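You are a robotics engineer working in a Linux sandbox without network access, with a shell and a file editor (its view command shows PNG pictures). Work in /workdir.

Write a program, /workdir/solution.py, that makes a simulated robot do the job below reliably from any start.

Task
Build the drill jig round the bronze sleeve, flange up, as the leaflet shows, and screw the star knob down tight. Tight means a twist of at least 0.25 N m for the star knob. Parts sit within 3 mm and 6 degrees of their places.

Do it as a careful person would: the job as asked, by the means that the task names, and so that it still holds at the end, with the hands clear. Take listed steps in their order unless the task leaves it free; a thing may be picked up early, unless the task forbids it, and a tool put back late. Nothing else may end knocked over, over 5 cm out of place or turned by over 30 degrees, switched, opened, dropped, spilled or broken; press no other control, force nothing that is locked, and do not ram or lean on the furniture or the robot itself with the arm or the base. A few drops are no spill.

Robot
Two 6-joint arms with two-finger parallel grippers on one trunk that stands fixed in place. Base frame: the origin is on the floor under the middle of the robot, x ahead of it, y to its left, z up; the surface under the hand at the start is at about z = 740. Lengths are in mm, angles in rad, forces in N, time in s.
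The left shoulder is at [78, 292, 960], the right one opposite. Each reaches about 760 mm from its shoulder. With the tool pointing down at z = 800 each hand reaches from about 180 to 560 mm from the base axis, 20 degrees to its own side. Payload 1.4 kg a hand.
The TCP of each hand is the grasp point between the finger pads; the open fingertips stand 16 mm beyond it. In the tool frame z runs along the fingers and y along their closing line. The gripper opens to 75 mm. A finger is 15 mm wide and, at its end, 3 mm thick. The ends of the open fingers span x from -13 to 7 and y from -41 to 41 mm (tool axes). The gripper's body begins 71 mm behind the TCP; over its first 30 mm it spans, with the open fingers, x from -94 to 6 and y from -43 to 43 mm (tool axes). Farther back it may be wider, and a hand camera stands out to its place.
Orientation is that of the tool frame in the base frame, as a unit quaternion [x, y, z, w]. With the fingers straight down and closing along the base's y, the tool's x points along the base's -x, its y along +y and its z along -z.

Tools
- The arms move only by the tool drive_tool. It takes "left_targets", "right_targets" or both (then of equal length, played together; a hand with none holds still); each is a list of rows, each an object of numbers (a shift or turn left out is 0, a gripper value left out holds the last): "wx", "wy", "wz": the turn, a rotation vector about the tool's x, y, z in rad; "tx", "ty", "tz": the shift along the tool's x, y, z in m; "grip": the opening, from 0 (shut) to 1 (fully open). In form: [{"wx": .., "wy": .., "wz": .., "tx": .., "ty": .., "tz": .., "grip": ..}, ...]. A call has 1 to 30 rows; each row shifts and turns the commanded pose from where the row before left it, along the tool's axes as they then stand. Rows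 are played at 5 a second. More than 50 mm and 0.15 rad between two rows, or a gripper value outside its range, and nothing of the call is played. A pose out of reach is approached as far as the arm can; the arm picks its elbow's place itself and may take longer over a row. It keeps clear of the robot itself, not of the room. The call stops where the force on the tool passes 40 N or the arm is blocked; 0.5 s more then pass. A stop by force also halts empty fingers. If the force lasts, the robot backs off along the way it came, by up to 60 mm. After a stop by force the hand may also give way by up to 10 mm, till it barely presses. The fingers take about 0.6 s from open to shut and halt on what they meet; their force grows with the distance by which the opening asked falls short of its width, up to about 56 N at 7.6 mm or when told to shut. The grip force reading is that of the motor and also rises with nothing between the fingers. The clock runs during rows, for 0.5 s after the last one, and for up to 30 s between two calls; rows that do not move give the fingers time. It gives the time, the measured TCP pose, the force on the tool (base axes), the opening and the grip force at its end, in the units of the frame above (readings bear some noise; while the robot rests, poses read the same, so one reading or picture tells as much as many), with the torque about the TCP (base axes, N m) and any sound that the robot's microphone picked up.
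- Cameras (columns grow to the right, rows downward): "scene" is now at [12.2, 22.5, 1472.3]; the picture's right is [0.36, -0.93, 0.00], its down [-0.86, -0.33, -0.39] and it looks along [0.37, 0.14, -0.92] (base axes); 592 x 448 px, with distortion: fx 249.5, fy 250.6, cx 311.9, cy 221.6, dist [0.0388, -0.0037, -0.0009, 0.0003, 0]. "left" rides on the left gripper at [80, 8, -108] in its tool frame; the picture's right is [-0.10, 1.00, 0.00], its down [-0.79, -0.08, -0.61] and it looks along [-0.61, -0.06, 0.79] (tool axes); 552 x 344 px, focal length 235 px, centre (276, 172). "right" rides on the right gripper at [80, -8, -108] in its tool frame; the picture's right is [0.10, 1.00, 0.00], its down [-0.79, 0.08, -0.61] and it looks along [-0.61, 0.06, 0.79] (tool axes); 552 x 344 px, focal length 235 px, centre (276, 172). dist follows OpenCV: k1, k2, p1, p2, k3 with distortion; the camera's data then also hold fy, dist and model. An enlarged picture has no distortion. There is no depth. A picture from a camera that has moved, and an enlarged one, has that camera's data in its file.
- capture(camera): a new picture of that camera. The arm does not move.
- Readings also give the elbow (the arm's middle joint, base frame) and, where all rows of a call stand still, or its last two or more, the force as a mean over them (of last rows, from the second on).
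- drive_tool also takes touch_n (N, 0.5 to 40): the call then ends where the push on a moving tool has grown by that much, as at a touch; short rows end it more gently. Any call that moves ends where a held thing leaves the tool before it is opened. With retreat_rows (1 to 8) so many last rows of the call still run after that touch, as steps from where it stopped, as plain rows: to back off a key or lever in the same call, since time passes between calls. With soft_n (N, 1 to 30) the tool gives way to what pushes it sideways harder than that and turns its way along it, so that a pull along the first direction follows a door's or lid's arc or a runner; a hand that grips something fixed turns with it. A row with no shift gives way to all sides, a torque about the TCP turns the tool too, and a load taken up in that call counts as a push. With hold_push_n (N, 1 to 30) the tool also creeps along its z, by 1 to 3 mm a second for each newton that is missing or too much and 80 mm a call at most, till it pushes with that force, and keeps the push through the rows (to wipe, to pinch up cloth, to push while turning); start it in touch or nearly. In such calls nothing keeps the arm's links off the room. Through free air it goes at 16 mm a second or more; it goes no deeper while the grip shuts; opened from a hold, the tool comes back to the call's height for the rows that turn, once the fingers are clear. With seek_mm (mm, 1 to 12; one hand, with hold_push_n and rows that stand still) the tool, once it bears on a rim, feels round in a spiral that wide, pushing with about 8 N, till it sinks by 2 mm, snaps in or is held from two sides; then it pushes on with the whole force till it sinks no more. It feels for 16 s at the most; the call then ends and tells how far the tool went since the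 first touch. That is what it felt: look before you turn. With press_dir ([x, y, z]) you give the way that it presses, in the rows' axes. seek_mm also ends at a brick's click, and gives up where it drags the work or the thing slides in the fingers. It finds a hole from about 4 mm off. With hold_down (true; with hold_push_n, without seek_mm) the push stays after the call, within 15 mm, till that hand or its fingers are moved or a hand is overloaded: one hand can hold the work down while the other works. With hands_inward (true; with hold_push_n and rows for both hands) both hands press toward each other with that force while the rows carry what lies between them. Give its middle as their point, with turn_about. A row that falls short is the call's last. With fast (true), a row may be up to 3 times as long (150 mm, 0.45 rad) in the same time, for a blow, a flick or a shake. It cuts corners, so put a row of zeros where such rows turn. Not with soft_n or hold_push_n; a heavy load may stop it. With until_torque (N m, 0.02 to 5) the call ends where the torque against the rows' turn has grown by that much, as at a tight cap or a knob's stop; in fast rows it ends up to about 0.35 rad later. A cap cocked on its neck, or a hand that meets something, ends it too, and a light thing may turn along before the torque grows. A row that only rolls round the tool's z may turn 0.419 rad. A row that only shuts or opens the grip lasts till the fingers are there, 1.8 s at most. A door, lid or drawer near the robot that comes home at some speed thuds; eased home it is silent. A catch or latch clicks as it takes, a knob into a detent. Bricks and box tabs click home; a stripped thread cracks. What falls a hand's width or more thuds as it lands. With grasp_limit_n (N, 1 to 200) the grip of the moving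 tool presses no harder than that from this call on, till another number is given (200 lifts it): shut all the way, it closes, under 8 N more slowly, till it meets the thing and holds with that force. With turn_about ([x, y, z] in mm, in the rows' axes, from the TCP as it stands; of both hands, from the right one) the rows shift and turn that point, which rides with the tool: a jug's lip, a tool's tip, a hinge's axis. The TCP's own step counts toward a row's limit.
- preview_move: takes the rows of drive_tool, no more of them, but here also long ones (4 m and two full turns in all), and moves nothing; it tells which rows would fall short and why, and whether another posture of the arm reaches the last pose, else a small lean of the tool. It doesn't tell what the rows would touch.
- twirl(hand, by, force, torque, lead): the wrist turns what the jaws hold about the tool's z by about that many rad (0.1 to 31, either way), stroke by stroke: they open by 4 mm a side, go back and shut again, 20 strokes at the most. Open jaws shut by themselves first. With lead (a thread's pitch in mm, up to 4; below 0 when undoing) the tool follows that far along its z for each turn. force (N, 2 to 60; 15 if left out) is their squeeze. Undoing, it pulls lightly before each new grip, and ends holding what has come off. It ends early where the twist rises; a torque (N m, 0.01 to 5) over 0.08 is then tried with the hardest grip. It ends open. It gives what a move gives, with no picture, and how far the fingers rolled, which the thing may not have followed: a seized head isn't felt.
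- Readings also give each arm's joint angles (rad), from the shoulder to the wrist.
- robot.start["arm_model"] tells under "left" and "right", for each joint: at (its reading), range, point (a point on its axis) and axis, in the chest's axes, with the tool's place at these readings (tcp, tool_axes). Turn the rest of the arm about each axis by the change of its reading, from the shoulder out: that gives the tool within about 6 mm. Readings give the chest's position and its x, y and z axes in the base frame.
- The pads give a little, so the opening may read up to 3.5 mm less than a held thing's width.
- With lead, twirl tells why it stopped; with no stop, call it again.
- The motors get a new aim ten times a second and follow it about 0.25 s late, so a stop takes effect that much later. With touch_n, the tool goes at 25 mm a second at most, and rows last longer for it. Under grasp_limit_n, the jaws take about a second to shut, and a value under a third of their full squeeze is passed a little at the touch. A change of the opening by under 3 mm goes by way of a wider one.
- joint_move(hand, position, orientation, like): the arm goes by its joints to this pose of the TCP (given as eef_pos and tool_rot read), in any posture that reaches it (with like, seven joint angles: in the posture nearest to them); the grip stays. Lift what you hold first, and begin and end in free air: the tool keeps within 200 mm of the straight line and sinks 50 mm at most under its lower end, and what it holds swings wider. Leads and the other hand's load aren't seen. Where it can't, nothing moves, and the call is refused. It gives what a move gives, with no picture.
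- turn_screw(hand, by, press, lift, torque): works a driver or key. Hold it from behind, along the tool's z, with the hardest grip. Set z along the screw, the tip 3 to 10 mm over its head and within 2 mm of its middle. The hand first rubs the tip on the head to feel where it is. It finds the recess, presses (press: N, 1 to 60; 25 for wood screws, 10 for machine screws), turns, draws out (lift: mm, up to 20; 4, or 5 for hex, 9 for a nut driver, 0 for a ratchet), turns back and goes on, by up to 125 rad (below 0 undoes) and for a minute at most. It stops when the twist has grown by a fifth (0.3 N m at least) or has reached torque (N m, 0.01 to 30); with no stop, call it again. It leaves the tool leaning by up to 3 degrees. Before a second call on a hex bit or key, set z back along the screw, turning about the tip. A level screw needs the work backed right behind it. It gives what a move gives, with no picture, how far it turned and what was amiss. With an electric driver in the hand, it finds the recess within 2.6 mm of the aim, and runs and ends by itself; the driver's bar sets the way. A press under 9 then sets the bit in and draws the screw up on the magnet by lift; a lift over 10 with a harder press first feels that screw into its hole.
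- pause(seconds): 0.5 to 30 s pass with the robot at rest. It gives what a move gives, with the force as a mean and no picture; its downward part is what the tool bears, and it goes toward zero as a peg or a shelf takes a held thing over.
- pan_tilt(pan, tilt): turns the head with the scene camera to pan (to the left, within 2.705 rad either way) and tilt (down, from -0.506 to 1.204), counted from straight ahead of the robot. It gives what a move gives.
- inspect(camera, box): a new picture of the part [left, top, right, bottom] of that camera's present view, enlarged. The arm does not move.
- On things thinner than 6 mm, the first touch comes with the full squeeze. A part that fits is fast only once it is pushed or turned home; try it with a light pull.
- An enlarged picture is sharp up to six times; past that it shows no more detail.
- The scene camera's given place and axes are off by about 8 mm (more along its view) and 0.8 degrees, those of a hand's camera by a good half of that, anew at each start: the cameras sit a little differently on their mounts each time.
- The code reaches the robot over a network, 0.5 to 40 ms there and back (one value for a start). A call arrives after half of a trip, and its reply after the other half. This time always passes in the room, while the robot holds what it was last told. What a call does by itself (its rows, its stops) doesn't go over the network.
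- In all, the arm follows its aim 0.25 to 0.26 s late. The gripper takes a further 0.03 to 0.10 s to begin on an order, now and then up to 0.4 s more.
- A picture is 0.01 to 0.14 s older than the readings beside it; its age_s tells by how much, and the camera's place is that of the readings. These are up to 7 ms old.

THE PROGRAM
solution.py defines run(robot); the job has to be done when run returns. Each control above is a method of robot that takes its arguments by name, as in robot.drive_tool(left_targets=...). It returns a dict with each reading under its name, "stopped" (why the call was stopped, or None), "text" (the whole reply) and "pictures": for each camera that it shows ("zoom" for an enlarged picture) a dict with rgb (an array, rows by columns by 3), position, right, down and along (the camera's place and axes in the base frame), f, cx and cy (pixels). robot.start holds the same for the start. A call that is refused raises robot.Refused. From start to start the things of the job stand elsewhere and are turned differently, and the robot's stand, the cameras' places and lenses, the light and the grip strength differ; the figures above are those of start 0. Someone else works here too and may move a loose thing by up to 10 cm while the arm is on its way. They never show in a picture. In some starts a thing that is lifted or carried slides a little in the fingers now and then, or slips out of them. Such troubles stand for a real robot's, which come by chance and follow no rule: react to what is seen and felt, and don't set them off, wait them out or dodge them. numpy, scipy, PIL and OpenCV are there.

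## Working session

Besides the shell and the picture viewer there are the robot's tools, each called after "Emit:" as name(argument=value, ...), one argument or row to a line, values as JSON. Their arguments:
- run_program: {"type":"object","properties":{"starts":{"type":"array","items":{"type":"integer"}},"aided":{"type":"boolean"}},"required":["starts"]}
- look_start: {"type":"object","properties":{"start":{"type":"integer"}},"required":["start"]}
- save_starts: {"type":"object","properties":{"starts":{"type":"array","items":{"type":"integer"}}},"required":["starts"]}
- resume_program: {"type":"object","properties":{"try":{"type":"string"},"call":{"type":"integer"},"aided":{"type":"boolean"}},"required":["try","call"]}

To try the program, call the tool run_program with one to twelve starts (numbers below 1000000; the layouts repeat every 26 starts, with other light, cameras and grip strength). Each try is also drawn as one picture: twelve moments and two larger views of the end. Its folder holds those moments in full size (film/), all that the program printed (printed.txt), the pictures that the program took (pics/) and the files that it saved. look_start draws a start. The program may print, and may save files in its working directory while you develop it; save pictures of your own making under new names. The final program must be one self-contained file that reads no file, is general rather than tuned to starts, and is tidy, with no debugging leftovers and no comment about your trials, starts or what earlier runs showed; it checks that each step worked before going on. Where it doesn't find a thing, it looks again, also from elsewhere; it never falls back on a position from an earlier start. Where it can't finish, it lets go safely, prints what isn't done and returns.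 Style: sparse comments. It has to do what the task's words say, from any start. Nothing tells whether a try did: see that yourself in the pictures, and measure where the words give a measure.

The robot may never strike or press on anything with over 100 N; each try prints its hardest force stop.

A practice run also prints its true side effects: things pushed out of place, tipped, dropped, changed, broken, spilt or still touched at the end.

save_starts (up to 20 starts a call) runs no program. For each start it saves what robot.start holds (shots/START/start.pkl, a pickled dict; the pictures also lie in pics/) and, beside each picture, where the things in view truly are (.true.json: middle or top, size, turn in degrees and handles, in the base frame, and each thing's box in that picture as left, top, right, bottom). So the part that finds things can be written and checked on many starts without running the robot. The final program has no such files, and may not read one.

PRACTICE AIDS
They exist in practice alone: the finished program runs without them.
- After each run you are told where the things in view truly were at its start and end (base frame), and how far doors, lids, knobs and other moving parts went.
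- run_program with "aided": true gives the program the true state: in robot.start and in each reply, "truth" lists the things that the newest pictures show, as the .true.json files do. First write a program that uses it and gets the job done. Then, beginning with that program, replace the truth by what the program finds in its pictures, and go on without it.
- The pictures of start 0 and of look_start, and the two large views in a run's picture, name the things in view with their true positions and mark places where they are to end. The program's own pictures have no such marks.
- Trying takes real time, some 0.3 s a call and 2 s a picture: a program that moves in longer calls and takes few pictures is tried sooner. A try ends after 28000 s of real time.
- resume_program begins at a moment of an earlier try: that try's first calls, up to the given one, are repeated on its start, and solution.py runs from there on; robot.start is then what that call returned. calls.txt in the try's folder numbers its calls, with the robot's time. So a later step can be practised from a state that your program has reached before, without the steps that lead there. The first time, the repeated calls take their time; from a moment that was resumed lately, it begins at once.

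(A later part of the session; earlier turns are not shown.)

```bash
cd /workdir/dev; ls -la; cat files.txt; cat build.sh; wc -l *.py; cat kin.py vis.py
```

```text
total 432
drwxr-xr-x 2 agent agent   4096 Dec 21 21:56 .
drwxr-xr-x 7 agent agent   4096 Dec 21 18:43 ..
-rw-r--r-- 1 agent agent   9101 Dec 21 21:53 arm.py
-rwxr-xr-x 1 agent agent    169 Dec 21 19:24 build.sh
-rw-r--r-- 1 agent agent   2527 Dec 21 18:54 cal.py
-rw-r--r-- 1 agent agent   2398 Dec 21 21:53 dbg.py
-rw-r--r-- 1 agent agent    714 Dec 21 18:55 dims.json
-rw-r--r-- 1 agent agent   1672 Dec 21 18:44 e1.py
-rw-r--r-- 1 agent agent   1496 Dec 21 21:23 e10.py
-rw-r--r-- 1 agent agent    846 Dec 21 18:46 e2.py
-rw-r--r-- 1 agent agent   1896 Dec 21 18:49 e3.py
-rw-r--r-- 1 agent agent   1670 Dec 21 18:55 e4.py
-rw-r--r-- 1 agent agent   1024 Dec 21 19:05 e5.py
-rw-r--r-- 1 agent agent    722 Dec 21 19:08 e6.py
-rw-r--r-- 1 agent agent   3136 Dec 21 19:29 e7.py
-rw-r--r-- 1 agent agent   1656 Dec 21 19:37 e8.py
-rw-r--r-- 1 agent agent   1209 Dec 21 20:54 e9.py
-rw-r--r-- 1 agent agent 129294 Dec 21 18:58 err1.pkl
-rw-r--r-- 1 agent agent   1324 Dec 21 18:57 err1.py
-rw-r--r-- 1 agent agent   1833 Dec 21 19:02 err2.py
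-rw-r--r-- 1 agent agent   2063 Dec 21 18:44 exp_base.py
-rw-r--r-- 1 agent agent     61 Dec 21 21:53 files.txt
-rw-r--r-- 1 agent agent   1846 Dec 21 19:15 fing.pkl
-rw-r--r-- 1 agent agent   3564 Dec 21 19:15 fing.py
-rw-r--r-- 1 agent agent  16697 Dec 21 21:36 job.py
-rw-r--r-- 1 agent agent  16697 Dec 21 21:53 job_old.py
-rw-r--r-- 1 agent agent   3002 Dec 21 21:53 kin.py
-rw-r--r-- 1 agent agent   1072 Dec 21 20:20 kv.py
-rw-r--r-- 1 agent agent   2406 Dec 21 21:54 lay1.pkl
-rw-r--r-- 1 agent agent   2470 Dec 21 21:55 lay10.pkl
-rw-r--r-- 1 agent agent   2382 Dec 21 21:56 lay11.pkl
-rw-r--r-- 1 agent agent   2358 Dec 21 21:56 lay12.pkl
-rw-r--r-- 1 agent agent   2390 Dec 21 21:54 lay2.pkl
-rw-r--r-- 1 agent agent   2406 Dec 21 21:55 lay3.pkl
-rw-r--r-- 1 agent agent   2438 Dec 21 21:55 lay4.pkl
-rw-r--r-- 1 agent agent   2398 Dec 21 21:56 lay5.pkl
-rw-r--r-- 1 agent agent   2374 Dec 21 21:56 lay6.pkl
-rw-r--r-- 1 agent agent   2438 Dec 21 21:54 lay7.pkl
-rw-r--r-- 1 agent agent   2406 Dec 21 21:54 lay8.pkl
-rw-r--r-- 1 agent agent   2414 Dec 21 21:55 lay9.pkl
-rw-r--r-- 1 agent agent    759 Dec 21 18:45 mont.py
-rw-r--r-- 1 agent agent   1575 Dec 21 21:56 o2.txt
-rw-r--r-- 1 agent agent    845 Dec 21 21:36 off.py
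-rw-r--r-- 1 agent agent   5691 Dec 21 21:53 parts.py
-rw-r--r-- 1 agent agent  10838 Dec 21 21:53 plan.py
-rw-r--r-- 1 agent agent   1009 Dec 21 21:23 plan0.py
-rw-r--r-- 1 agent agent   1844 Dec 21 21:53 plan1.py
-rw-r--r-- 1 agent agent   3296 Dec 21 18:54 pshapes.py
-rw-r--r-- 1 agent agent  10005 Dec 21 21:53 see.py
-rw-r--r-- 1 agent agent   2178 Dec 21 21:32 sv0.py
-rw-r--r-- 1 agent agent   1073 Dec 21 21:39 sv1.py
-rw-r--r-- 1 agent agent    564 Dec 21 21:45 t.py
-rw-r--r-- 1 agent agent    819 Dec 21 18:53 tools.py
-rw-r--r-- 1 agent agent  13778 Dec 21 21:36 vis.py
-rw-r--r-- 1 agent agent  10698 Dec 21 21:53 world.py
-rw-r--r-- 1 agent agent   6221 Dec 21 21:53 world_old.py
kin.py vis.py parts.py arm.py see.py world.py plan.py dbg.py
#!/bin/bash
cd /workdir/dev; cat "$@" > ../solution.py; python3 -m pyflakes ../solution.py 2>/dev/null; python3 -c "import ast;ast.parse(open('../solution.py').read())"
   203 arm.py
    50 cal.py
    45 dbg.py
    35 e1.py
    29 e10.py
    18 e2.py
    34 e3.py
    32 e4.py
    19 e5.py
    16 e6.py
    44 e7.py
    24 e8.py
    29 e9.py
    20 err1.py
    33 err2.py
    42 exp_base.py
    57 fing.py
   331 job.py
   331 job_old.py
   112 kin.py
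    16 kv.py
    13 mont.py
    13 off.py
   118 parts.py
   184 plan.py
    13 plan0.py
    31 plan1.py
    46 pshapes.py
   172 see.py
    30 sv0.py
    14 sv1.py
     8 t.py
    13 tools.py
   287 vis.py
   213 world.py
   119 world_old.py
  2794 total
from collections import namedtuple
from functools import lru_cache

import cv2
import numpy as np
from scipy.optimize import least_squares
from scipy.spatial import ConvexHull, cKDTree
from scipy.spatial.transform import Rotation as Rot

UP = np.array([0.0, 0.0, 1.0])
SIDE = {"left": 1.0, "right": -1.0}
UPPER, FORE, FORE_BEND = 264.0, 252.24, 0.2402
WRIST, HAND, HAND_OFF = 73.9, 166.4, 44.0
Q_LOW = np.array([-2.5, -1.53, 0.30, -1.535, -1.5, -2.059])
Q_HIGH = np.array([2.5, 2.05, 3.05, 1.535, 1.5, 2.059])


def rot(v):
    return Rot.from_rotvec(v).as_matrix()


def rotvec(R):
    return Rot.from_matrix(R).as_rotvec()


def rx(a):
    c, s = np.cos(a), np.sin(a)
    return np.array([[1, 0, 0], [0, c, -s], [0, s, c]])


def ry(a):
    c, s = np.cos(a), np.sin(a)
    return np.array([[c, 0, s], [0, 1, 0], [-s, 0, c]])


def rz(a):
    c, s = np.cos(a), np.sin(a)
    return np.array([[c, -s, 0], [s, c, 0], [0, 0, 1]])


def pose(R=None, p=(0, 0, 0)):
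    T = np.eye(4)
    if R is not None:
        T[:3, :3] = R
    T[:3, 3] = p
    return T


def inv(T):
    return pose(T[:3, :3].T, -T[:3, :3].T @ T[:3, 3])


def apply(T, P):
    return np.asarray(P, float) @ T[:3, :3].T + T[:3, 3]


def unit(v):
    return v / np.linalg.norm(v)


def wrap(a, period=2 * np.pi):
    return (a + period / 2) % period - period / 2


def tool_axes(yaw, lean=0.0):
    """Fingers down, camera behind them as seen along yaw, tips leaning forward."""
    return rz(yaw) @ ry(np.pi - lean)


def chain(hand, q):
    """Points and axes of the six joints, and the tool's pose."""
    R = rz(q[0])
    y = R[:, 1]
    p0 = np.array([60.0, 300.0 * SIDE[hand], 960.0])
    p1 = p0 + 20 * R[:, 0]
    p2 = p1 + UPPER * (R @ ry(q[1]))[:, 2]
    p3 = p2 + FORE * (R @ ry(q[1] + q[2] - FORE_BEND))[:, 2]
    R = R @ ry(q[1] + q[2] + q[3])
    p4 = p3 + WRIST * R[:, 2]
    x = R[:, 0]
    R = R @ rx(q[4]) @ rz(q[5])
    T = pose(R, p4 + HAND * R[:, 2] + HAND_OFF * R[:, 0])
    return np.array([p0, p1, p2, p3, p4, p4]), np.array([UP, y, y, y, x, R[:, 2]]), T


def fk(hand, q):
    return chain(hand, q)[2]


def jacobian(hand, q):
    P, A, T = chain(hand, q)
    return np.vstack([np.cross(A, T[:3, 3] - P).T, A.T])


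def ik(hand, T, stretch=False):
    R = T[:3, :3]
    w = T[:3, 3] - HAND * R[:, 2] - HAND_OFF * R[:, 0] - [60.0, 300.0 * SIDE[hand], 960.0]
    yaw = np.arctan2(w[1], w[0])
    L = rz(-yaw) @ R
    pitch = np.arctan2(L[0, 2], L[2, 2]) % (2 * np.pi)
    side = -np.arcsin(np.clip(L[1, 2], -1, 1))
    roll = np.arctan2(L[1, 0], L[1, 1])
    r = np.hypot(w[0], w[1]) - 20 - WRIST * np.sin(pitch)
    z = w[2] - WRIST * np.cos(pitch)
    c = (r * r + z * z - UPPER ** 2 - FORE ** 2) / (2 * UPPER * FORE)
    if abs(c) > 1 and not stretch:
        return None
    c = np.clip(c, -1, 0.998 if stretch else 1)
    bend = np.arccos(c)
    q1 = np.arctan2(r, z) - np.arctan2(FORE * np.sin(bend), UPPER + FORE * c)
    q2 = bend + FORE_BEND
    return np.array([yaw, q1, q2, pitch - q1 - q2, side, roll])


class Picture:
    """One picture; `place` is its camera's pose in whatever frame the things are given in."""

    def __init__(self, data, place=None):
        self.rgb = np.asarray(data["rgb"])
        self.f, self.centre = data["f"], np.array([data["cx"], data["cy"]])
        axes = np.array([data["right"], data["down"], data["along"]]).T
        self.place = pose(Rot.from_matrix(axes).as_matrix(), data["position"]) if place is None else place
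        self.size = np.array(self.rgb.shape[1::-1])
        self._smooth = {}

    def project(self, P):
        c = (np.asarray(P, float) - self.place[:3, 3]) @ self.place[:3, :3]
        return self.centre + self.f * c[..., :2] / np.maximum(c[..., 2:], 1.0)

    def ray(self, uv):
        d = (np.asarray(uv, float) - self.centre) / self.f
        return np.concatenate([d, np.ones_like(d[..., :1])], -1) @ self.place[:3, :3].T

    def on_level(self, uv, z):
        d = self.ray(uv)
        return self.place[:3, 3] + d * ((z - self.place[2, 3]) / np.minimum(d[..., 2:], -1e-3))

    def inside(self, uv, border=0.0):
        return np.all((uv >= border + 0.5) & (uv <= self.size - border - 0.5), -1)

    def channels(self, blur):
        """Log brightness and two log colour ratios."""
        if blur not in self._smooth:
            v = np.log(cv2.GaussianBlur(self.rgb.astype(np.float32), (0, 0), blur) + 12.0)
            self._smooth[blur] = np.dstack([v.mean(2), v[..., 0] - v[..., 1], v[..., 2] - v[..., 1]])
        return self._smooth[blur]

    def sample(self, image, uv):
        flat = (uv.reshape(-1, 2) - 0.5).astype(np.float32)
        n = len(flat)
        flat = np.vstack([flat, np.zeros((-n % 1024, 2), np.float32)]).reshape(-1, 1024, 2)
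        out = cv2.remap(image, flat, None, cv2.INTER_LINEAR, borderMode=cv2.BORDER_REPLICATE)
        return out.reshape(-1, *image.shape[2:])[:n].reshape(*uv.shape[:-1], *image.shape[2:])


def span_in_planes(eye, d, normals, offsets):
    """Where the rays eye + t d lie inside a convex body."""
    rate = d @ normals.T
    rate = np.where(np.abs(rate) < 1e-9, 1e-9, rate)
    t = (offsets - normals @ eye) / rate
    return np.where(rate < 0, t, -np.inf).max(1), np.where(rate > 0, t, np.inf).min(1)


def span_in_tube(eye, d, xy, r):
    o = eye[:2] - xy
    a = (d[:, :2] ** 2).sum(1) + 1e-12
    b = d[:, :2] @ o
    disc = b * b - a * (o @ o - r * r)
    root = np.sqrt(np.maximum(disc, 0))
    return np.where(disc > 0, (-b - root) / a, np.inf), np.where(disc > 0, (-b + root) / a, -np.inf)


LEVELS = np.array([[0, 0, 1.0], [0, 0, -1.0]])


class Shape:
    """Edges and solid bodies of a thing, in its own frame."""

    def __init__(self, height=0.0):
        self.height = height
        self.circles, self.lines, self.tubes, self.bodies = [], [], [], []
        self.skin = np.zeros((0, 3))

    def circle(self, r, z, weight=1.0, xy=(0, 0)):
        self.circles.append((np.array([*xy, z], float), r, weight))
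        return self

    def outline(self, corners, z, weight=1.0):
        P = np.c_[corners, np.full(len(corners), z)]
        self.lines += [(a, b, weight) for a, b in zip(P, np.roll(P, -1, 0))]
        return self

    def tube(self, r, z0, z1, weight=1.0, bore=0.0, xy=(0, 0)):
        xy = np.array(xy, float)
        self.tubes.append((xy, r, z0, z1, weight))
        self.bodies.append((LEVELS, np.array([z1, -z0]), (xy, r), [(xy, bore)] if bore else []))
        a = np.linspace(0, 2 * np.pi, max(10, int(r)), endpoint=False)
        return self.clothe(xy + r * np.c_[np.cos(a), np.sin(a)], z0, z1)

    def slab(self, corners, z0, z1, holes=()):
        side = np.roll(corners, -1, 0) - corners
        n = np.c_[side[:, 1], -side[:, 0], np.zeros(len(side))] / np.hypot(*side.T)[:, None]
        offsets = np.r_[(n[:, :2] * corners).sum(1), z1, -z0]
        self.bodies.append((np.vstack([n, LEVELS]), offsets, None, [(np.array(xy, float), r) for xy, r in holes]))
        rim = np.vstack([np.linspace(a, a + d, int(np.hypot(*d) / 8) + 1, endpoint=False) for a, d in zip(corners, side)])
        return self.clothe(rim, z0, z1).clothe(np.vstack([rim[::2] * 0.66, rim[::3] * 0.33]), z1, z1)

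    def clothe(self, rim, z0, z1):
        levels = np.linspace(z0, z1, int(np.ceil((z1 - z0) / 12)) + 1)
        self.skin = np.vstack([self.skin] + [np.c_[rim, np.full(len(rim), z)] for z in levels])
        return self

    def hull(self, points):
        planes = np.unique(ConvexHull(points).equations.round(4), axis=0)
        self.bodies.append((planes[:, :3], -planes[:, 3], None, []))
        self.skin = np.vstack([self.skin, points])
        return self

    def add(self, other, shift):
        d = np.array(shift, float)
        self.circles += [(c + d, r, w) for c, r, w in other.circles]
        self.lines += [(a + d, b + d, w) for a, b, w in other.lines]
        self.tubes += [(xy + d[:2], r, z0 + d[2], z1 + d[2], w) for xy, r, z0, z1, w in other.tubes]
        self.bodies += [(n, o + n @ d, round_ and (round_[0] + d[:2], round_[1]), [(xy + d[:2], r) for xy, r in holes])
                        for n, o, round_, holes in other.bodies]
        self.skin = np.vstack([self.skin, other.skin + d])
        return self

    def distance(self, P):
        """A lower bound on how far the nearest of the points is from the solid."""
        best = np.inf
        for normals, offsets, round_, _ in self.bodies:
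            d = (normals @ P.T - offsets[:, None]).max(0)
            if round_:
                d = np.maximum(d, np.hypot(*(P[:, :2] - round_[0]).T) - round_[1])
            best = min(best, d.min(initial=np.inf))
        return best

    def edges(self, eye, step):
        """Points, tangents and weights along all edges, and along the tubes' outlines as seen from eye."""
        lines, out = list(self.lines), []
        for xy, r, z0, z1, weight in self.tubes:
            o = eye[:2] - xy
            if weight and np.hypot(*o) > r:
                for turn in (1, -1):
                    a = np.arctan2(o[1], o[0]) + turn * np.arccos(r / np.hypot(*o))
                    p = xy + r * np.array([np.cos(a), np.sin(a)])
                    lines.append((np.r_[p, z0], np.r_[p, z1], weight))
        for a, b, weight in lines:
            n = max(1, int(np.linalg.norm(b - a) / step))
            s = (np.arange(n)[:, None] + 0.5) / n
            out.append(np.c_[a + s * (b - a), np.tile(unit(b - a), (n, 1)), np.full(n, weight)])
        for c, r, weight in self.circles:
            a = np.linspace(0, 2 * np.pi, max(12, int(2 * np.pi * r / step)), endpoint=False)
            e = np.c_[np.cos(a), np.sin(a), 0 * a]
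            out.append(np.c_[c + r * e, np.cross(UP, e), np.full(len(a), weight)])
        out = np.vstack(out)
        return out[:, :3], out[:, 3:6], out[:, 6]

    def hides(self, eye, P, grow=-0.15):
        d = P - eye
        hidden = np.zeros(len(P), bool)
        for normals, offsets, round_, holes in self.bodies:
            t0, t1 = span_in_planes(eye, d, normals, offsets + grow)
            if round_:
                a, b = span_in_tube(eye, d, round_[0], round_[1] + grow)
                t0, t1 = np.maximum(t0, a), np.minimum(t1, b)
            t1 = np.minimum(t1, 1.0)
            hit = np.maximum(t0, 0.0) < t1
            for xy, r in holes:
                a, b = span_in_tube(eye, d, xy, r - grow)
                hit &= ~((a <= t0) & (b >= t1))
            hidden |= hit
        return hidden


def visible_edges(pic, shape, T, covers, spacing):
    """Edge points of the shape at T that no body of it or of covers (shape, pose, margin) hides."""
    eye = apply(inv(T), pic.place[:3, 3])
    mm_per_px = np.linalg.norm(eye - [0, 0, shape.height / 2]) / pic.f
    P, tangent, weight = shape.edges(eye, max(spacing * mm_per_px, 0.5))
    keep = ~shape.hides(eye, P)
    for other, U, margin in covers:
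        back = inv(U)
        keep &= ~other.hides(apply(back, pic.place[:3, 3]), apply(back @ T, P), margin)
    return P[keep], tangent[keep], weight[keep]


def image_normals(pic, T, P, tangent):
    uv = pic.project(apply(T, P))
    t = pic.project(apply(T, P + 0.1 * tangent)) - uv
    t /= np.linalg.norm(t, axis=1, keepdims=True) + 1e-12
    return uv, np.c_[-t[:, 1], t[:, 0]]


def edge_peaks(pic, uv, normal, reach, blur):
    """Offsets and strengths of the strongest colour steps across each model edge point."""
    pitch = max(0.5, blur / 2)
    s = np.arange(-reach - 2 * pitch, reach + 2.5 * pitch, pitch)
    along = np.c_[normal[:, 1], -normal[:, 0]]
    at = uv[:, None] + s[:, None] * normal[:, None]
    profile = sum(pic.sample(pic.channels(blur), at + k * blur * along[:, None]) for k in (-1.5, 0, 1.5)) / 3
    g = np.linalg.norm(profile[:, 2:] - profile[:, :-2], axis=2) * (np.hypot(blur, 0.8) / (2 * pitch))
    a, b, c = g[:, :-2], g[:, 1:-1], g[:, 2:]
    peak = np.where((b > a) & (b >= c), b, 0)
    offset = s[2:-2] + pitch * 0.5 * (a - c) / np.minimum(a - 2 * b + c, -1e-9)
    best = np.argsort(-peak, 1)[:, :4]
    peak = np.take_along_axis(peak, best, 1)
    return np.where(peak > 0, np.take_along_axis(offset, best, 1), 0), peak ** 2 / (peak ** 2 + EDGE_STEP ** 2)


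EDGE_STEP = 0.035


def nudge(T, x, pivot):
    """Shift T by x[:3] and turn it by x[3:] about its own point pivot, all along its own axes."""
    R = rot(x[3:])
    return T @ pose(R, x[:3] + pivot - R @ pivot)


class Fit:
    def __init__(self, T, support, seen, cov):
        self.T, self.support, self.seen, self.cov = T, support, seen, cov


def fit_shape(pic, shape, T, spread, covers=(), reach=8.0, prior=None, axes=np.eye(3)):
    """Pose of the shape that lays its edges on the picture's edges, searching reach pixels wide.

    spread: how far (mm, rad) it is expected from prior along and about axes."""
    prior = T if prior is None else prior
    pivot = np.array([0, 0, shape.height / 2])
    A = np.kron(np.eye(2), axes.T @ T[:3, :3]) / np.asarray(spread, float)[:, None]
    stiff = A.T @ A
    widths = [w for w in (reach, reach / 1.6, reach / 2.5, reach / 4, reach / 6) if w > 2.6] + [2.5, 2.0]
    for width in widths:
        blur = 2.5 if width > 12 else 1.5 if width > 5 else 0.8
        P, tangent, weight = visible_edges(pic, shape, T, covers, 4.0)
        uv, normal = image_normals(pic, T, P, tangent)
        ok = pic.inside(uv, 3)
        if ok.sum() < 3:
            return Fit(T, 0.0, 0, None)
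        P, uv, normal, weight = P[ok], uv[ok], normal[ok], weight[ok]
        J = np.stack([((pic.project(apply(nudge(T, e, pivot), P)) - uv) * normal).sum(1) / 1e-3
                      for e in 1e-3 * np.eye(6)], 1)
        offset, strength = edge_peaks(pic, uv, normal, width, blur)
        D = inv(prior) @ T
        off_prior = np.r_[apply(D, pivot) - pivot, rotvec(D[:3, :3])]
        x = np.zeros(6)
        for sigma in np.geomspace(width / 2, max(width / 5, 0.5), 5):
            miss = offset - (J @ x)[:, None]
            like = strength * np.exp(-0.5 * (miss / sigma) ** 2)
            share = like / (like.sum(1, keepdims=True) + 0.25) * weight[:, None] / (8 * sigma ** 2)
            H = J.T @ (J * share.sum(1)[:, None]) + stiff
            x = np.linalg.solve(H, J.T @ (share * offset).sum(1) - stiff @ off_prior)
        T = nudge(T, x, pivot)
    hit = (strength * np.exp(-0.5 * ((offset - (J @ x)[:, None]) / 0.9) ** 2)).max(1)
    return Fit(T, float(hit @ weight / weight.sum()), len(weight), np.linalg.inv(H))


def edge_score(pic, uv, normal, blur):
    """How strong the colour step across each point is, 0 to 1."""
    key = ("steps", blur)
    if key not in pic._smooth:
        c = pic.channels(blur)
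        gx, gy = (cv2.Sobel(c, -1, *k, ksize=3, scale=np.hypot(blur, 0.8) / 8) for k in ((1, 0), (0, 1)))
        pic._smooth[key] = np.dstack([(gx * gx).sum(2), 2 * (gx * gy).sum(2), (gy * gy).sum(2)])
    m = pic.sample(pic._smooth[key], uv)
    across = m[..., 0] * normal[:, 0] ** 2 + m[..., 1] * normal[:, 0] * normal[:, 1] + m[..., 2] * normal[:, 1] ** 2
    along = m[..., 0] + m[..., 2] - across
    return np.maximum(across - 2 * along, 0) / (across + EDGE_STEP ** 2) * pic.inside(uv)


def scan(pic, shape, poses, radius, covers=(), keep=3):
    """Slide the shape level from each pose, up to radius; the places where its edges match best."""
    hits = []
    for T in poses:
        P, tangent, weight = visible_edges(pic, shape, T, covers, 3.0)
        if len(P) < 8:
            continue
        pick = np.linspace(0, len(P) - 1, min(len(P), 120)).astype(int)
        P, weight = P[pick], weight[pick]
        normal = image_normals(pic, T, P, tangent[pick])[1]
        W = apply(T, P)
        mm_per_px = np.linalg.norm(W.mean(0) - pic.place[:3, 3]) / pic.f
        blur = 2.5 if np.ptp(pic.project(W), axis=0).max() > 90 else 1.5 if np.ptp(pic.project(W), axis=0).max() > 35 else 0.8
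        step = max(1.2 * blur * mm_per_px, radius / 45)
        g = np.arange(-int(radius / step), int(radius / step) + 1) * step
        shifts = np.stack([*np.meshgrid(g, g, indexing="ij"), np.zeros((len(g),) * 2)], -1)
        score = (edge_score(pic, pic.project(W + shifts[:, :, None]), normal, blur) @ weight / weight.sum()).astype(np.float32)
        tops = np.argwhere(score >= cv2.dilate(score, np.ones((5, 5), np.uint8)))
        for i, j in tops[np.argsort(-score[tuple(tops.T)])[:keep]]:
            hits.append((score[i, j], pose(T[:3, :3], T[:3, 3] + shifts[i, j])))
    return sorted(hits, key=lambda h: -h[0])[:keep]


def search(pic, shape, poses, radius, spread, covers=(), reach=8.0, keep=3):
    """The best fit from the first pose and from the best places within radius of all."""
    starts = poses[:1] + [T for _, T in scan(pic, shape, poses, radius, covers, keep)]
    return max((fit_shape(pic, shape, T, spread, covers, reach) for T in starts), key=lambda f: f.support)
```

```bash
cd /workdir/dev; cat parts.py arm.py
```

```text
def clipped(length, width, cut):
    a, b = length / 2, width / 2
    half = [(a, cut - b), (a, b - cut), (a - cut, b), (cut - a, b)]
    return np.array(half + [(-x, -y) for x, y in half], float)


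def drum(r, z0, z1, bevel, bore, mouth, shape=None):
    """A bored cylinder with bevelled rims."""
    s = (shape or Shape(z1)).tube(r, z0 + bevel, z1 - bevel, bore=bore)
    s.circle(r, z0 + bevel).circle(r, z1 - bevel).circle(r - bevel, z1, 0.5).circle(r - bevel, z0, 0.5)
    return s.circle(bore + mouth, z1, 0.7).circle(bore, z1 - mouth).circle(bore + mouth, z0, 0.7).circle(bore, z0 + mouth)


def base_shape():
    s, rim = Shape(120), clipped(160, 90, 12)
    s.slab(rim, 0, 19.4, [((x, 0), 6.7) for x in (-PILLAR_X, PILLAR_X)]).outline(rim, 19.4).outline(rim, 0.8, 0.5)
    for x in (-PILLAR_X, PILLAR_X):
        s.circle(6.2, 19, 1, (x, 0)).circle(7.2, 20, 0.5, (x, 0))
    s.tube(9.6, 20, 87.5).circle(9.6, 20, 0.5).circle(9.6, 87.5).circle(6.5, 91, 0.5)
    return s.tube(5, 87.5, STUD_TOP - 1.2).circle(5, STUD_TOP - 1.2).circle(3.8, STUD_TOP)


def sleeve_shape():
    s = Shape(62).tube(16.8, 0.2, 49, bore=9.7).circle(16.8, 0.2).circle(11, 0, 0.7).circle(9.7, 1.3)
    return drum(29, 49, 62, 1, 9.7, 1.3, s)


def pillar_shape():
    s = Shape(101).tube(10.5, 13.6, 86.4).circle(10.5, 13.6).circle(10.5, 86.4)
    s.tube(6, 1.5, 13.6).circle(6, 1.5).circle(4.5, 0).circle(6, 13, 0.5)
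    return s.tube(6, 86.4, 99.5).circle(6, 99.5).circle(4.5, 101).circle(6, 87.5, 0.5)


def plate_shape():
    holes = [((0, 0), 5.4)] + [((k * x, 0), r) for k in (1, -1) for x, r in ((PILLAR_X, 6.3), (BUSH_X, 5.2))]
    s, rim = Shape(12), clipped(144, 50, 8)
    s.slab(rim, 0.6, 11.4, holes).outline(rim, 11.4).outline(rim, 0.6)
    for xy, r in holes:
        s.circle(r, 10.7, 1, xy).circle(r + 1.3, 12, 0.5, xy).circle(r, 1.3, 1, xy)
    return s


def bush_shape():
    s = Shape(24).tube(5.2, 0.2, 11).circle(5.2, 0.2).circle(2.5, 0, 0.5)
    return drum(8.5, 11, 24, 0.6, 2.5, 1.5, s)


def knob_shape():
    a = np.linspace(0, 2 * np.pi, 60, endpoint=False)
    star = (21 + 2 * np.cos(6 * a))[:, None] * np.c_[np.cos(a), np.sin(a)]
    s = Shape(26).outline(star, 25).outline(star, 13.1).tube(11.8, 0, 13.1, bore=5.3).circle(11.8, 0.5)
    s.circle(5.3, 25.5).circle(5.3, 0.5).tube(19, 13.1, 25, 0, bore=5.3)
    for lobe in star[::10]:
        s.tube(6, 13.1, 25, 0, xy=lobe * 16.8 / 23)
    return s


def holder_shape():
    rim = clipped(212, 50, 3.7)
    s = Shape(20).slab(rim, 0, 18.5).outline(rim, 18.5).outline(rim, 1.5, 0.5)
    for x in HOLDER_X:
        s.circle(6.5, 20, 1, (x, 0))
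    return s


def leaflet_shape():
    face = np.array([[0, -210, 0], [0, 210, 0], [142, 210, 261], [142, -210, 261]], float)
    s = Shape(120).hull(np.vstack([face + [0.5, 0, 0], box([200], (-210, 210), [0])]))
    s.lines = [(a, b, 1.0) for a, b in zip(face, np.roll(face, -1, 0))]
    s.skin = np.array([(k * 14.2, y, k * 26.1) for k in np.arange(0, 10.1, 0.5) for y in range(-210, 211, 14)])
    return s


def box(x, y, z):
    return np.array([(a, b, c) for a in x for b in y for c in z], float)


PILLAR_X, BUSH_X, STUD_TOP, HOLDER_X = 56.0, 22.2, 148.0, (-84, -28, 28, 84)
SHAPES = {"base": base_shape(), "ring": drum(21, 0, 12, 0.6, 10.2, 1.0), "sleeve": sleeve_shape(),
          "pillar": pillar_shape(), "plate": plate_shape(), "bush": bush_shape(),
          "collar": drum(12, 0, 26, 0.6, 5.3, 1.2), "knob": knob_shape(), "holder": holder_shape(),
          "leaflet": leaflet_shape()}
# Per kind: width between the fingers, height of the fingertips over its foot, turn after which it looks the same.
GRIPS = {"base": (19, 68, 0), "ring": (42, 2.5, 0), "sleeve": (58, 47, 0), "pillar": (21, 62, 0),
         "plate": (50, 2.5, np.pi), "bush": (16, 13, 0), "collar": (24, 11, 0), "knob": (41, 11, np.pi / 3)}
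WEIGHTS = {"base": 22.0, "ring": 1.0, "sleeve": 5.1, "pillar": 2.3, "plate": 2.2, "bush": 0.2, "collar": 0.7, "knob": 0.3}

# The leaflet's steps: kind, place on the base (x, height of its foot), heights where it has to find a hole or pin.
Step = namedtuple("Step", "kind x seat entries")
STEPS = [Step("ring", 0, 20, (STUD_TOP, 90)), Step("sleeve", 0, 32, (STUD_TOP, 90)),
         Step("pillar", PILLAR_X, 6, (20,)), Step("pillar", -PILLAR_X, 6, (20,)),
         Step("plate", 0, 94, (STUD_TOP, 107)), Step("bush", BUSH_X, 95, (106,)), Step("bush", -BUSH_X, 95, (106,)),
         Step("collar", 0, 106, (STUD_TOP,)), Step("knob", 0, 132, (STUD_TOP,))]

# A finger's outline as its camera sees it, for a shut gripper.
FINGER = np.array([[7.5, 21.3, -48], [7.1, 7.6, -14.6], [7.1, 2.6, 13], [6.4, 0, 13], [-3.7, 0, 13],
                   [-16.8, 0.1, -1.5], [-54.8, 2.8, -43]])


@lru_cache(maxsize=None)
def hand_shape(width, whole=True):
    """The fingers opened to that many mm, in the tool frame; if whole, with body, camera and wrist."""
    s = Shape()
    knuckle = box((-29, 7.1), (0, 7.6), [-14.6])
    for side in (1, -1):
        def placed(P):
            return (P + [0, width / 2, 0]) * [1, side, 1]
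        s.hull(placed(np.vstack([box((-3.7, 7.1), (0, 2.8), [15 if whole else 13]), knuckle])))
        s.hull(placed(np.vstack([knuckle, box((-60, 7.5), (0, 21.3), [-48])])))
        s.hull(placed(np.vstack([box((-60, 7.5), (0, 21.3), [-48]), box((-92, 7.5), (0, 24), (-57, -70))])))
        s.lines += [(a, b, 1.0) for a, b in zip(placed(FINGER), placed(FINGER[1:]))]
    if not whole:
        return s
    s.hull(box((-94, 7), (-45, 45), (-68, -101))).hull(box((-78, -10), (-36, 36), (-101, -270)))
    s.hull(box((-17, 80), (-14, 14), (-134, -117)))
    return s.hull(box((-13, 13), (-22, 22), (-14, 17)) @ ry(-0.66).T + [88, 0, -122])


TABLE = 740.0
MOUNT = {"left": pose(rot([-0.49606, -0.54801, 1.60175]), [79.8, 7.7, -108.3]),
         "right": pose(rot([-0.53347, -0.48423, 1.4158]), [79.8, -7.7, -108.3])}
FRICTION = np.array([5, 13, 13, 9, 8, 7]) * 1e-3
STIFFNESS = np.array([80, 80, 80, 10, 10, 10]) * 1e3
SHAKE = FRICTION * [1, 1, -1, 1, 1, 1]


class Setback(Exception):
    """A step went wrong in a way that calls for a new look and another go."""


def blend(A, B, s):
    return pose(A[:3, :3] @ rot(s * rotvec(A[:3, :3].T @ B[:3, :3])), A[:3, 3] + s * (B[:3, 3] - A[:3, 3]))


def shifted(T, d):
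    return pose(T[:3, :3], T[:3, 3] + d)


def steps_between(A, B, step, turn):
    angle = np.linalg.norm(rotvec(A[:3, :3].T @ B[:3, :3]))
    return int(max(1, np.ceil(np.linalg.norm(B[:3, 3] - A[:3, 3]) / step), np.ceil(angle / turn)))


def tremble(path, first, last):
    sizes = np.linspace(first, last, len(path))
    return [q + SHAKE * size * (-1) ** k for k, (q, size) in enumerate(zip(path, sizes))] + path[-1:] * 2


class Arm:
    """One arm. Its methods take and give true poses; `offsets` are what its joint readings lack."""

    def __init__(self, robot, hand):
        self.robot, self.hand = robot, hand
        self.shoulder = np.array([60.0, 300.0 * SIDE[hand]])
        self.offsets, self.mount = np.zeros(6), MOUNT[hand]
        self.finger_mount, self.sightings = None, []
        self.reply = robot.start
        self.opening, self.load = 75, None
        self.force, self.force_at = np.zeros(3), np.zeros(3)
        self.resync()

    def read_pose(self):
        return pose(Rot.from_quat(self.reply[self.hand + "_tool_rot"]).as_matrix(), self.reply[self.hand + "_eef_pos"])

    def read_joints(self):
        return ik(self.hand, self.read_pose(), stretch=True)

    def resync(self):
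        self.order, self.trim, self.force = self.read_pose(), np.zeros(6), np.zeros(3)
        self.aim = self.joints()

    def joints(self):
        return self.read_joints() + self.offsets

    def pose(self):
        return fk(self.hand, self.joints())

    def target(self):
        return fk(self.hand, self.aim)

    def width(self):
        return self.reply[self.hand + "_gripper_width"]

    def solve(self, T, slack=0.02):
        q = ik(self.hand, T)
        if q is None:
            return None
        low, high = np.minimum(q, q - self.offsets), np.maximum(q, q - self.offsets)
        in_range = np.all(low > Q_LOW + slack) and np.all(high < Q_HIGH - slack)
        return q if in_range and self.trunk_room(q) > 0 else None

    def trunk_room(self, q):
        """How far the hand is from the zone where the robot guards its own frame."""
        P = apply(fk(self.hand, q - self.offsets), hand_shape(75).skin)
        return (P[:, 0] + 0.6 * np.maximum(P[:, 2] - 900, 0)).min() - 170

    def nearest(self, T):
        low, high = Q_LOW + np.maximum(self.offsets, 0), Q_HIGH + np.minimum(self.offsets, 0)
        return np.clip(ik(self.hand, T, stretch=True), low, high)

    def lead(self, q, force):
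        """How far the soft joints must be led past q to exert that force at the tool's point force_at."""
        P, axes, T = chain(self.hand, q)
        return np.cross(axes, apply(T, self.force_at) - P) @ force / STIFFNESS

    def play(self, path, opening=None, force=None, **options):
        """Drive through a list of joint angles, one row each, while the exerted force goes over to a new one."""
        if opening is not None:
            self.opening = opening
        forces = np.linspace(self.force, self.force if force is None else force, max(len(path) - 3, 2))
        self.force = forces[-1]
        orders = []
        for k, q in enumerate(path):
            last = orders[-1] if orders else self.order
            lead = self.lead(q, forces[min(k, len(forces) - 1)])
            goal = fk(self.hand, np.clip(q - self.offsets + self.trim + lead, Q_LOW, Q_HIGH))
            n = steps_between(last, goal, 48, 0.145)
            orders += [blend(last, goal, k / n) for k in range(1, n + 1)]
        for first in range(0, len(orders), 30):
            rows = []
            for T in orders[first:first + 30]:
                D = inv(self.order) @ T
                values = np.r_[rotvec(D[:3, :3]), D[:3, 3] / 1000, self.opening / 75]
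                rows.append(dict(zip(("wx", "wy", "wz", "tx", "ty", "tz", "grip"), map(float, values))))
                self.order = T
            self.reply = self.robot.drive_tool(**{self.hand + "_targets": rows}, **options)
            trace(self)
            if self.reply["stopped"] or "out of reach" in self.reply["text"]:
                print("STOP", self.reply["clock"], self.reply["stopped"], [l for l in self.reply["text"].split("\n") if "reach" in l])
                self.resync()
                return False
        self.aim = path[-1]
        return True

    def line(self, A, B, step):
        n = steps_between(A, B, step, 0.1)
        return [self.nearest(blend(A, B, k / n)) for k in range(1, n + 1)]

    def straight(self, T, step=20.0, **options):
        return self.play(self.line(self.target(), T, step), **options)

    def ease(self, T, step=2.5, size=1.2, force=None):
        """A slow straight move with a tremble that keeps the joints from sticking."""
        path = self.line(self.target(), T, step)
        return self.play(tremble(path + path[-1:] * 4, size, size), force=force)

    def settle(self, T, tip=(0, 0, 0), within=0.6, level=2.0, first=2.4):
        """Come to rest at T, till the point tip of the tool is that near its place sideways and in height."""
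        q = self.nearest(T)
        T = fk(self.hand, q)
        path = self.line(self.target(), T, 10) + tremble([q] * int(first * 5), first, 0.5)
        for _ in range(7):
            if not self.play(path):
                return False
            now = self.pose()
            miss = apply(now, tip) - apply(T, tip)
            turn = np.linalg.norm(rotvec(now[:3, :3].T @ T[:3, :3]))
            if np.hypot(*miss[:2]) < within and abs(miss[2]) < level and turn < 0.015:
                break
            self.trim = np.clip(self.trim + 0.8 * (q - self.joints()), -0.1, 0.1)
            path = tremble([q] * 4, 1.3, 0.9)
        SETTLE.append((_, within, *miss, turn, q[2]))
        return True

    def grip(self, opening, **options):
        return self.play([self.aim] * 4, opening, **options)

    def photo(self, box):
        pic = Picture(self.robot.inspect(camera=self.hand, box=[float(v) for v in box])["pictures"]["zoom"])
        pic.joints, pic.tool = self.read_joints(), self.pose()
        pic.place = pic.tool @ self.mount
        return pic

    def zoom(self, points, margin=12.0):
        """An enlarged picture that holds the points and a margin in mm round them."""
        local = apply(inv(self.pose() @ self.mount), points)
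        depth = np.maximum(local[:, 2:], 30.0)
        uv, pad = [276, 172] + 235 * local[:, :2] / depth, 235 * margin / depth
        frame = np.array([552.0, 344.0])
        low, high = np.clip((uv - pad).min(0), 0, frame), np.clip((uv + pad).max(0), 0, frame)
        size = frame * np.clip(((high - low) / frame).max(), 1 / 6, 1)
        corner = np.clip((low + high - size) / 2, 0, frame - size)
        return self.photo([*corner, *(corner + size)])

    def find_fingers(self):
        """How the camera sits on the gripper, from the open fingers' outlines."""
        pic = self.photo([156, 100, 396, 250])
        pic.place = MOUNT[self.hand]
        fingers = Shape()
        fingers.lines = hand_shape(75).lines
        fits = [fit_shape(pic, fingers, T, [4, 4, 4, 0.004, 0.004, 0.004], reach=10, prior=np.eye(4))
                for _, T in scan(pic, fingers, [pose(p=[0, 0, z]) for z in range(-12, 13, 3)], 14)]
        best = max(fits, key=lambda f: f.support)
        print("fingers", self.hand, round(best.support, 2), best.T[:3, 3])
        if best.support > 0.7:
            self.mount = self.finger_mount = inv(best.T) @ MOUNT[self.hand]
        return best.support > 0.7

    def calibrate(self):
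        """Joint offsets that make all sightings show a base that stands still and upright on the table."""
        stands = list({id(s.stand): s.stand for s in self.sightings}.values())

        def mount(x):
            return pose(rot(x[6:9] * 0.005)) @ self.finger_mount

        def misses(x):
            out = [x]
            for s in self.sightings:
                k = 9 + 3 * [id(p) for p in stands].index(id(s.stand))
                T, mm, rad = s.stand
                base = T @ pose(rz(x[k + 2] * rad), [x[k] * mm, x[k + 1] * mm, 0])
                D = inv(base) @ fk(self.hand, s.joints + x[:6] * 0.035) @ mount(x) @ s.in_camera
                out.append(s.weight @ np.r_[apply(D, 60 * UP) - 60 * UP, rotvec(D[:3, :3])])
            return np.concatenate(out)

        found = least_squares(misses, np.zeros(9 + 3 * len(stands)), loss="soft_l1", f_scale=2.0)
        self.aim = self.aim + found.x[:6] * 0.035 - self.offsets
        self.offsets, self.mount = found.x[:6] * 0.035, mount(found.x)
        return np.abs(found.fun[len(found.x):]).max()
```

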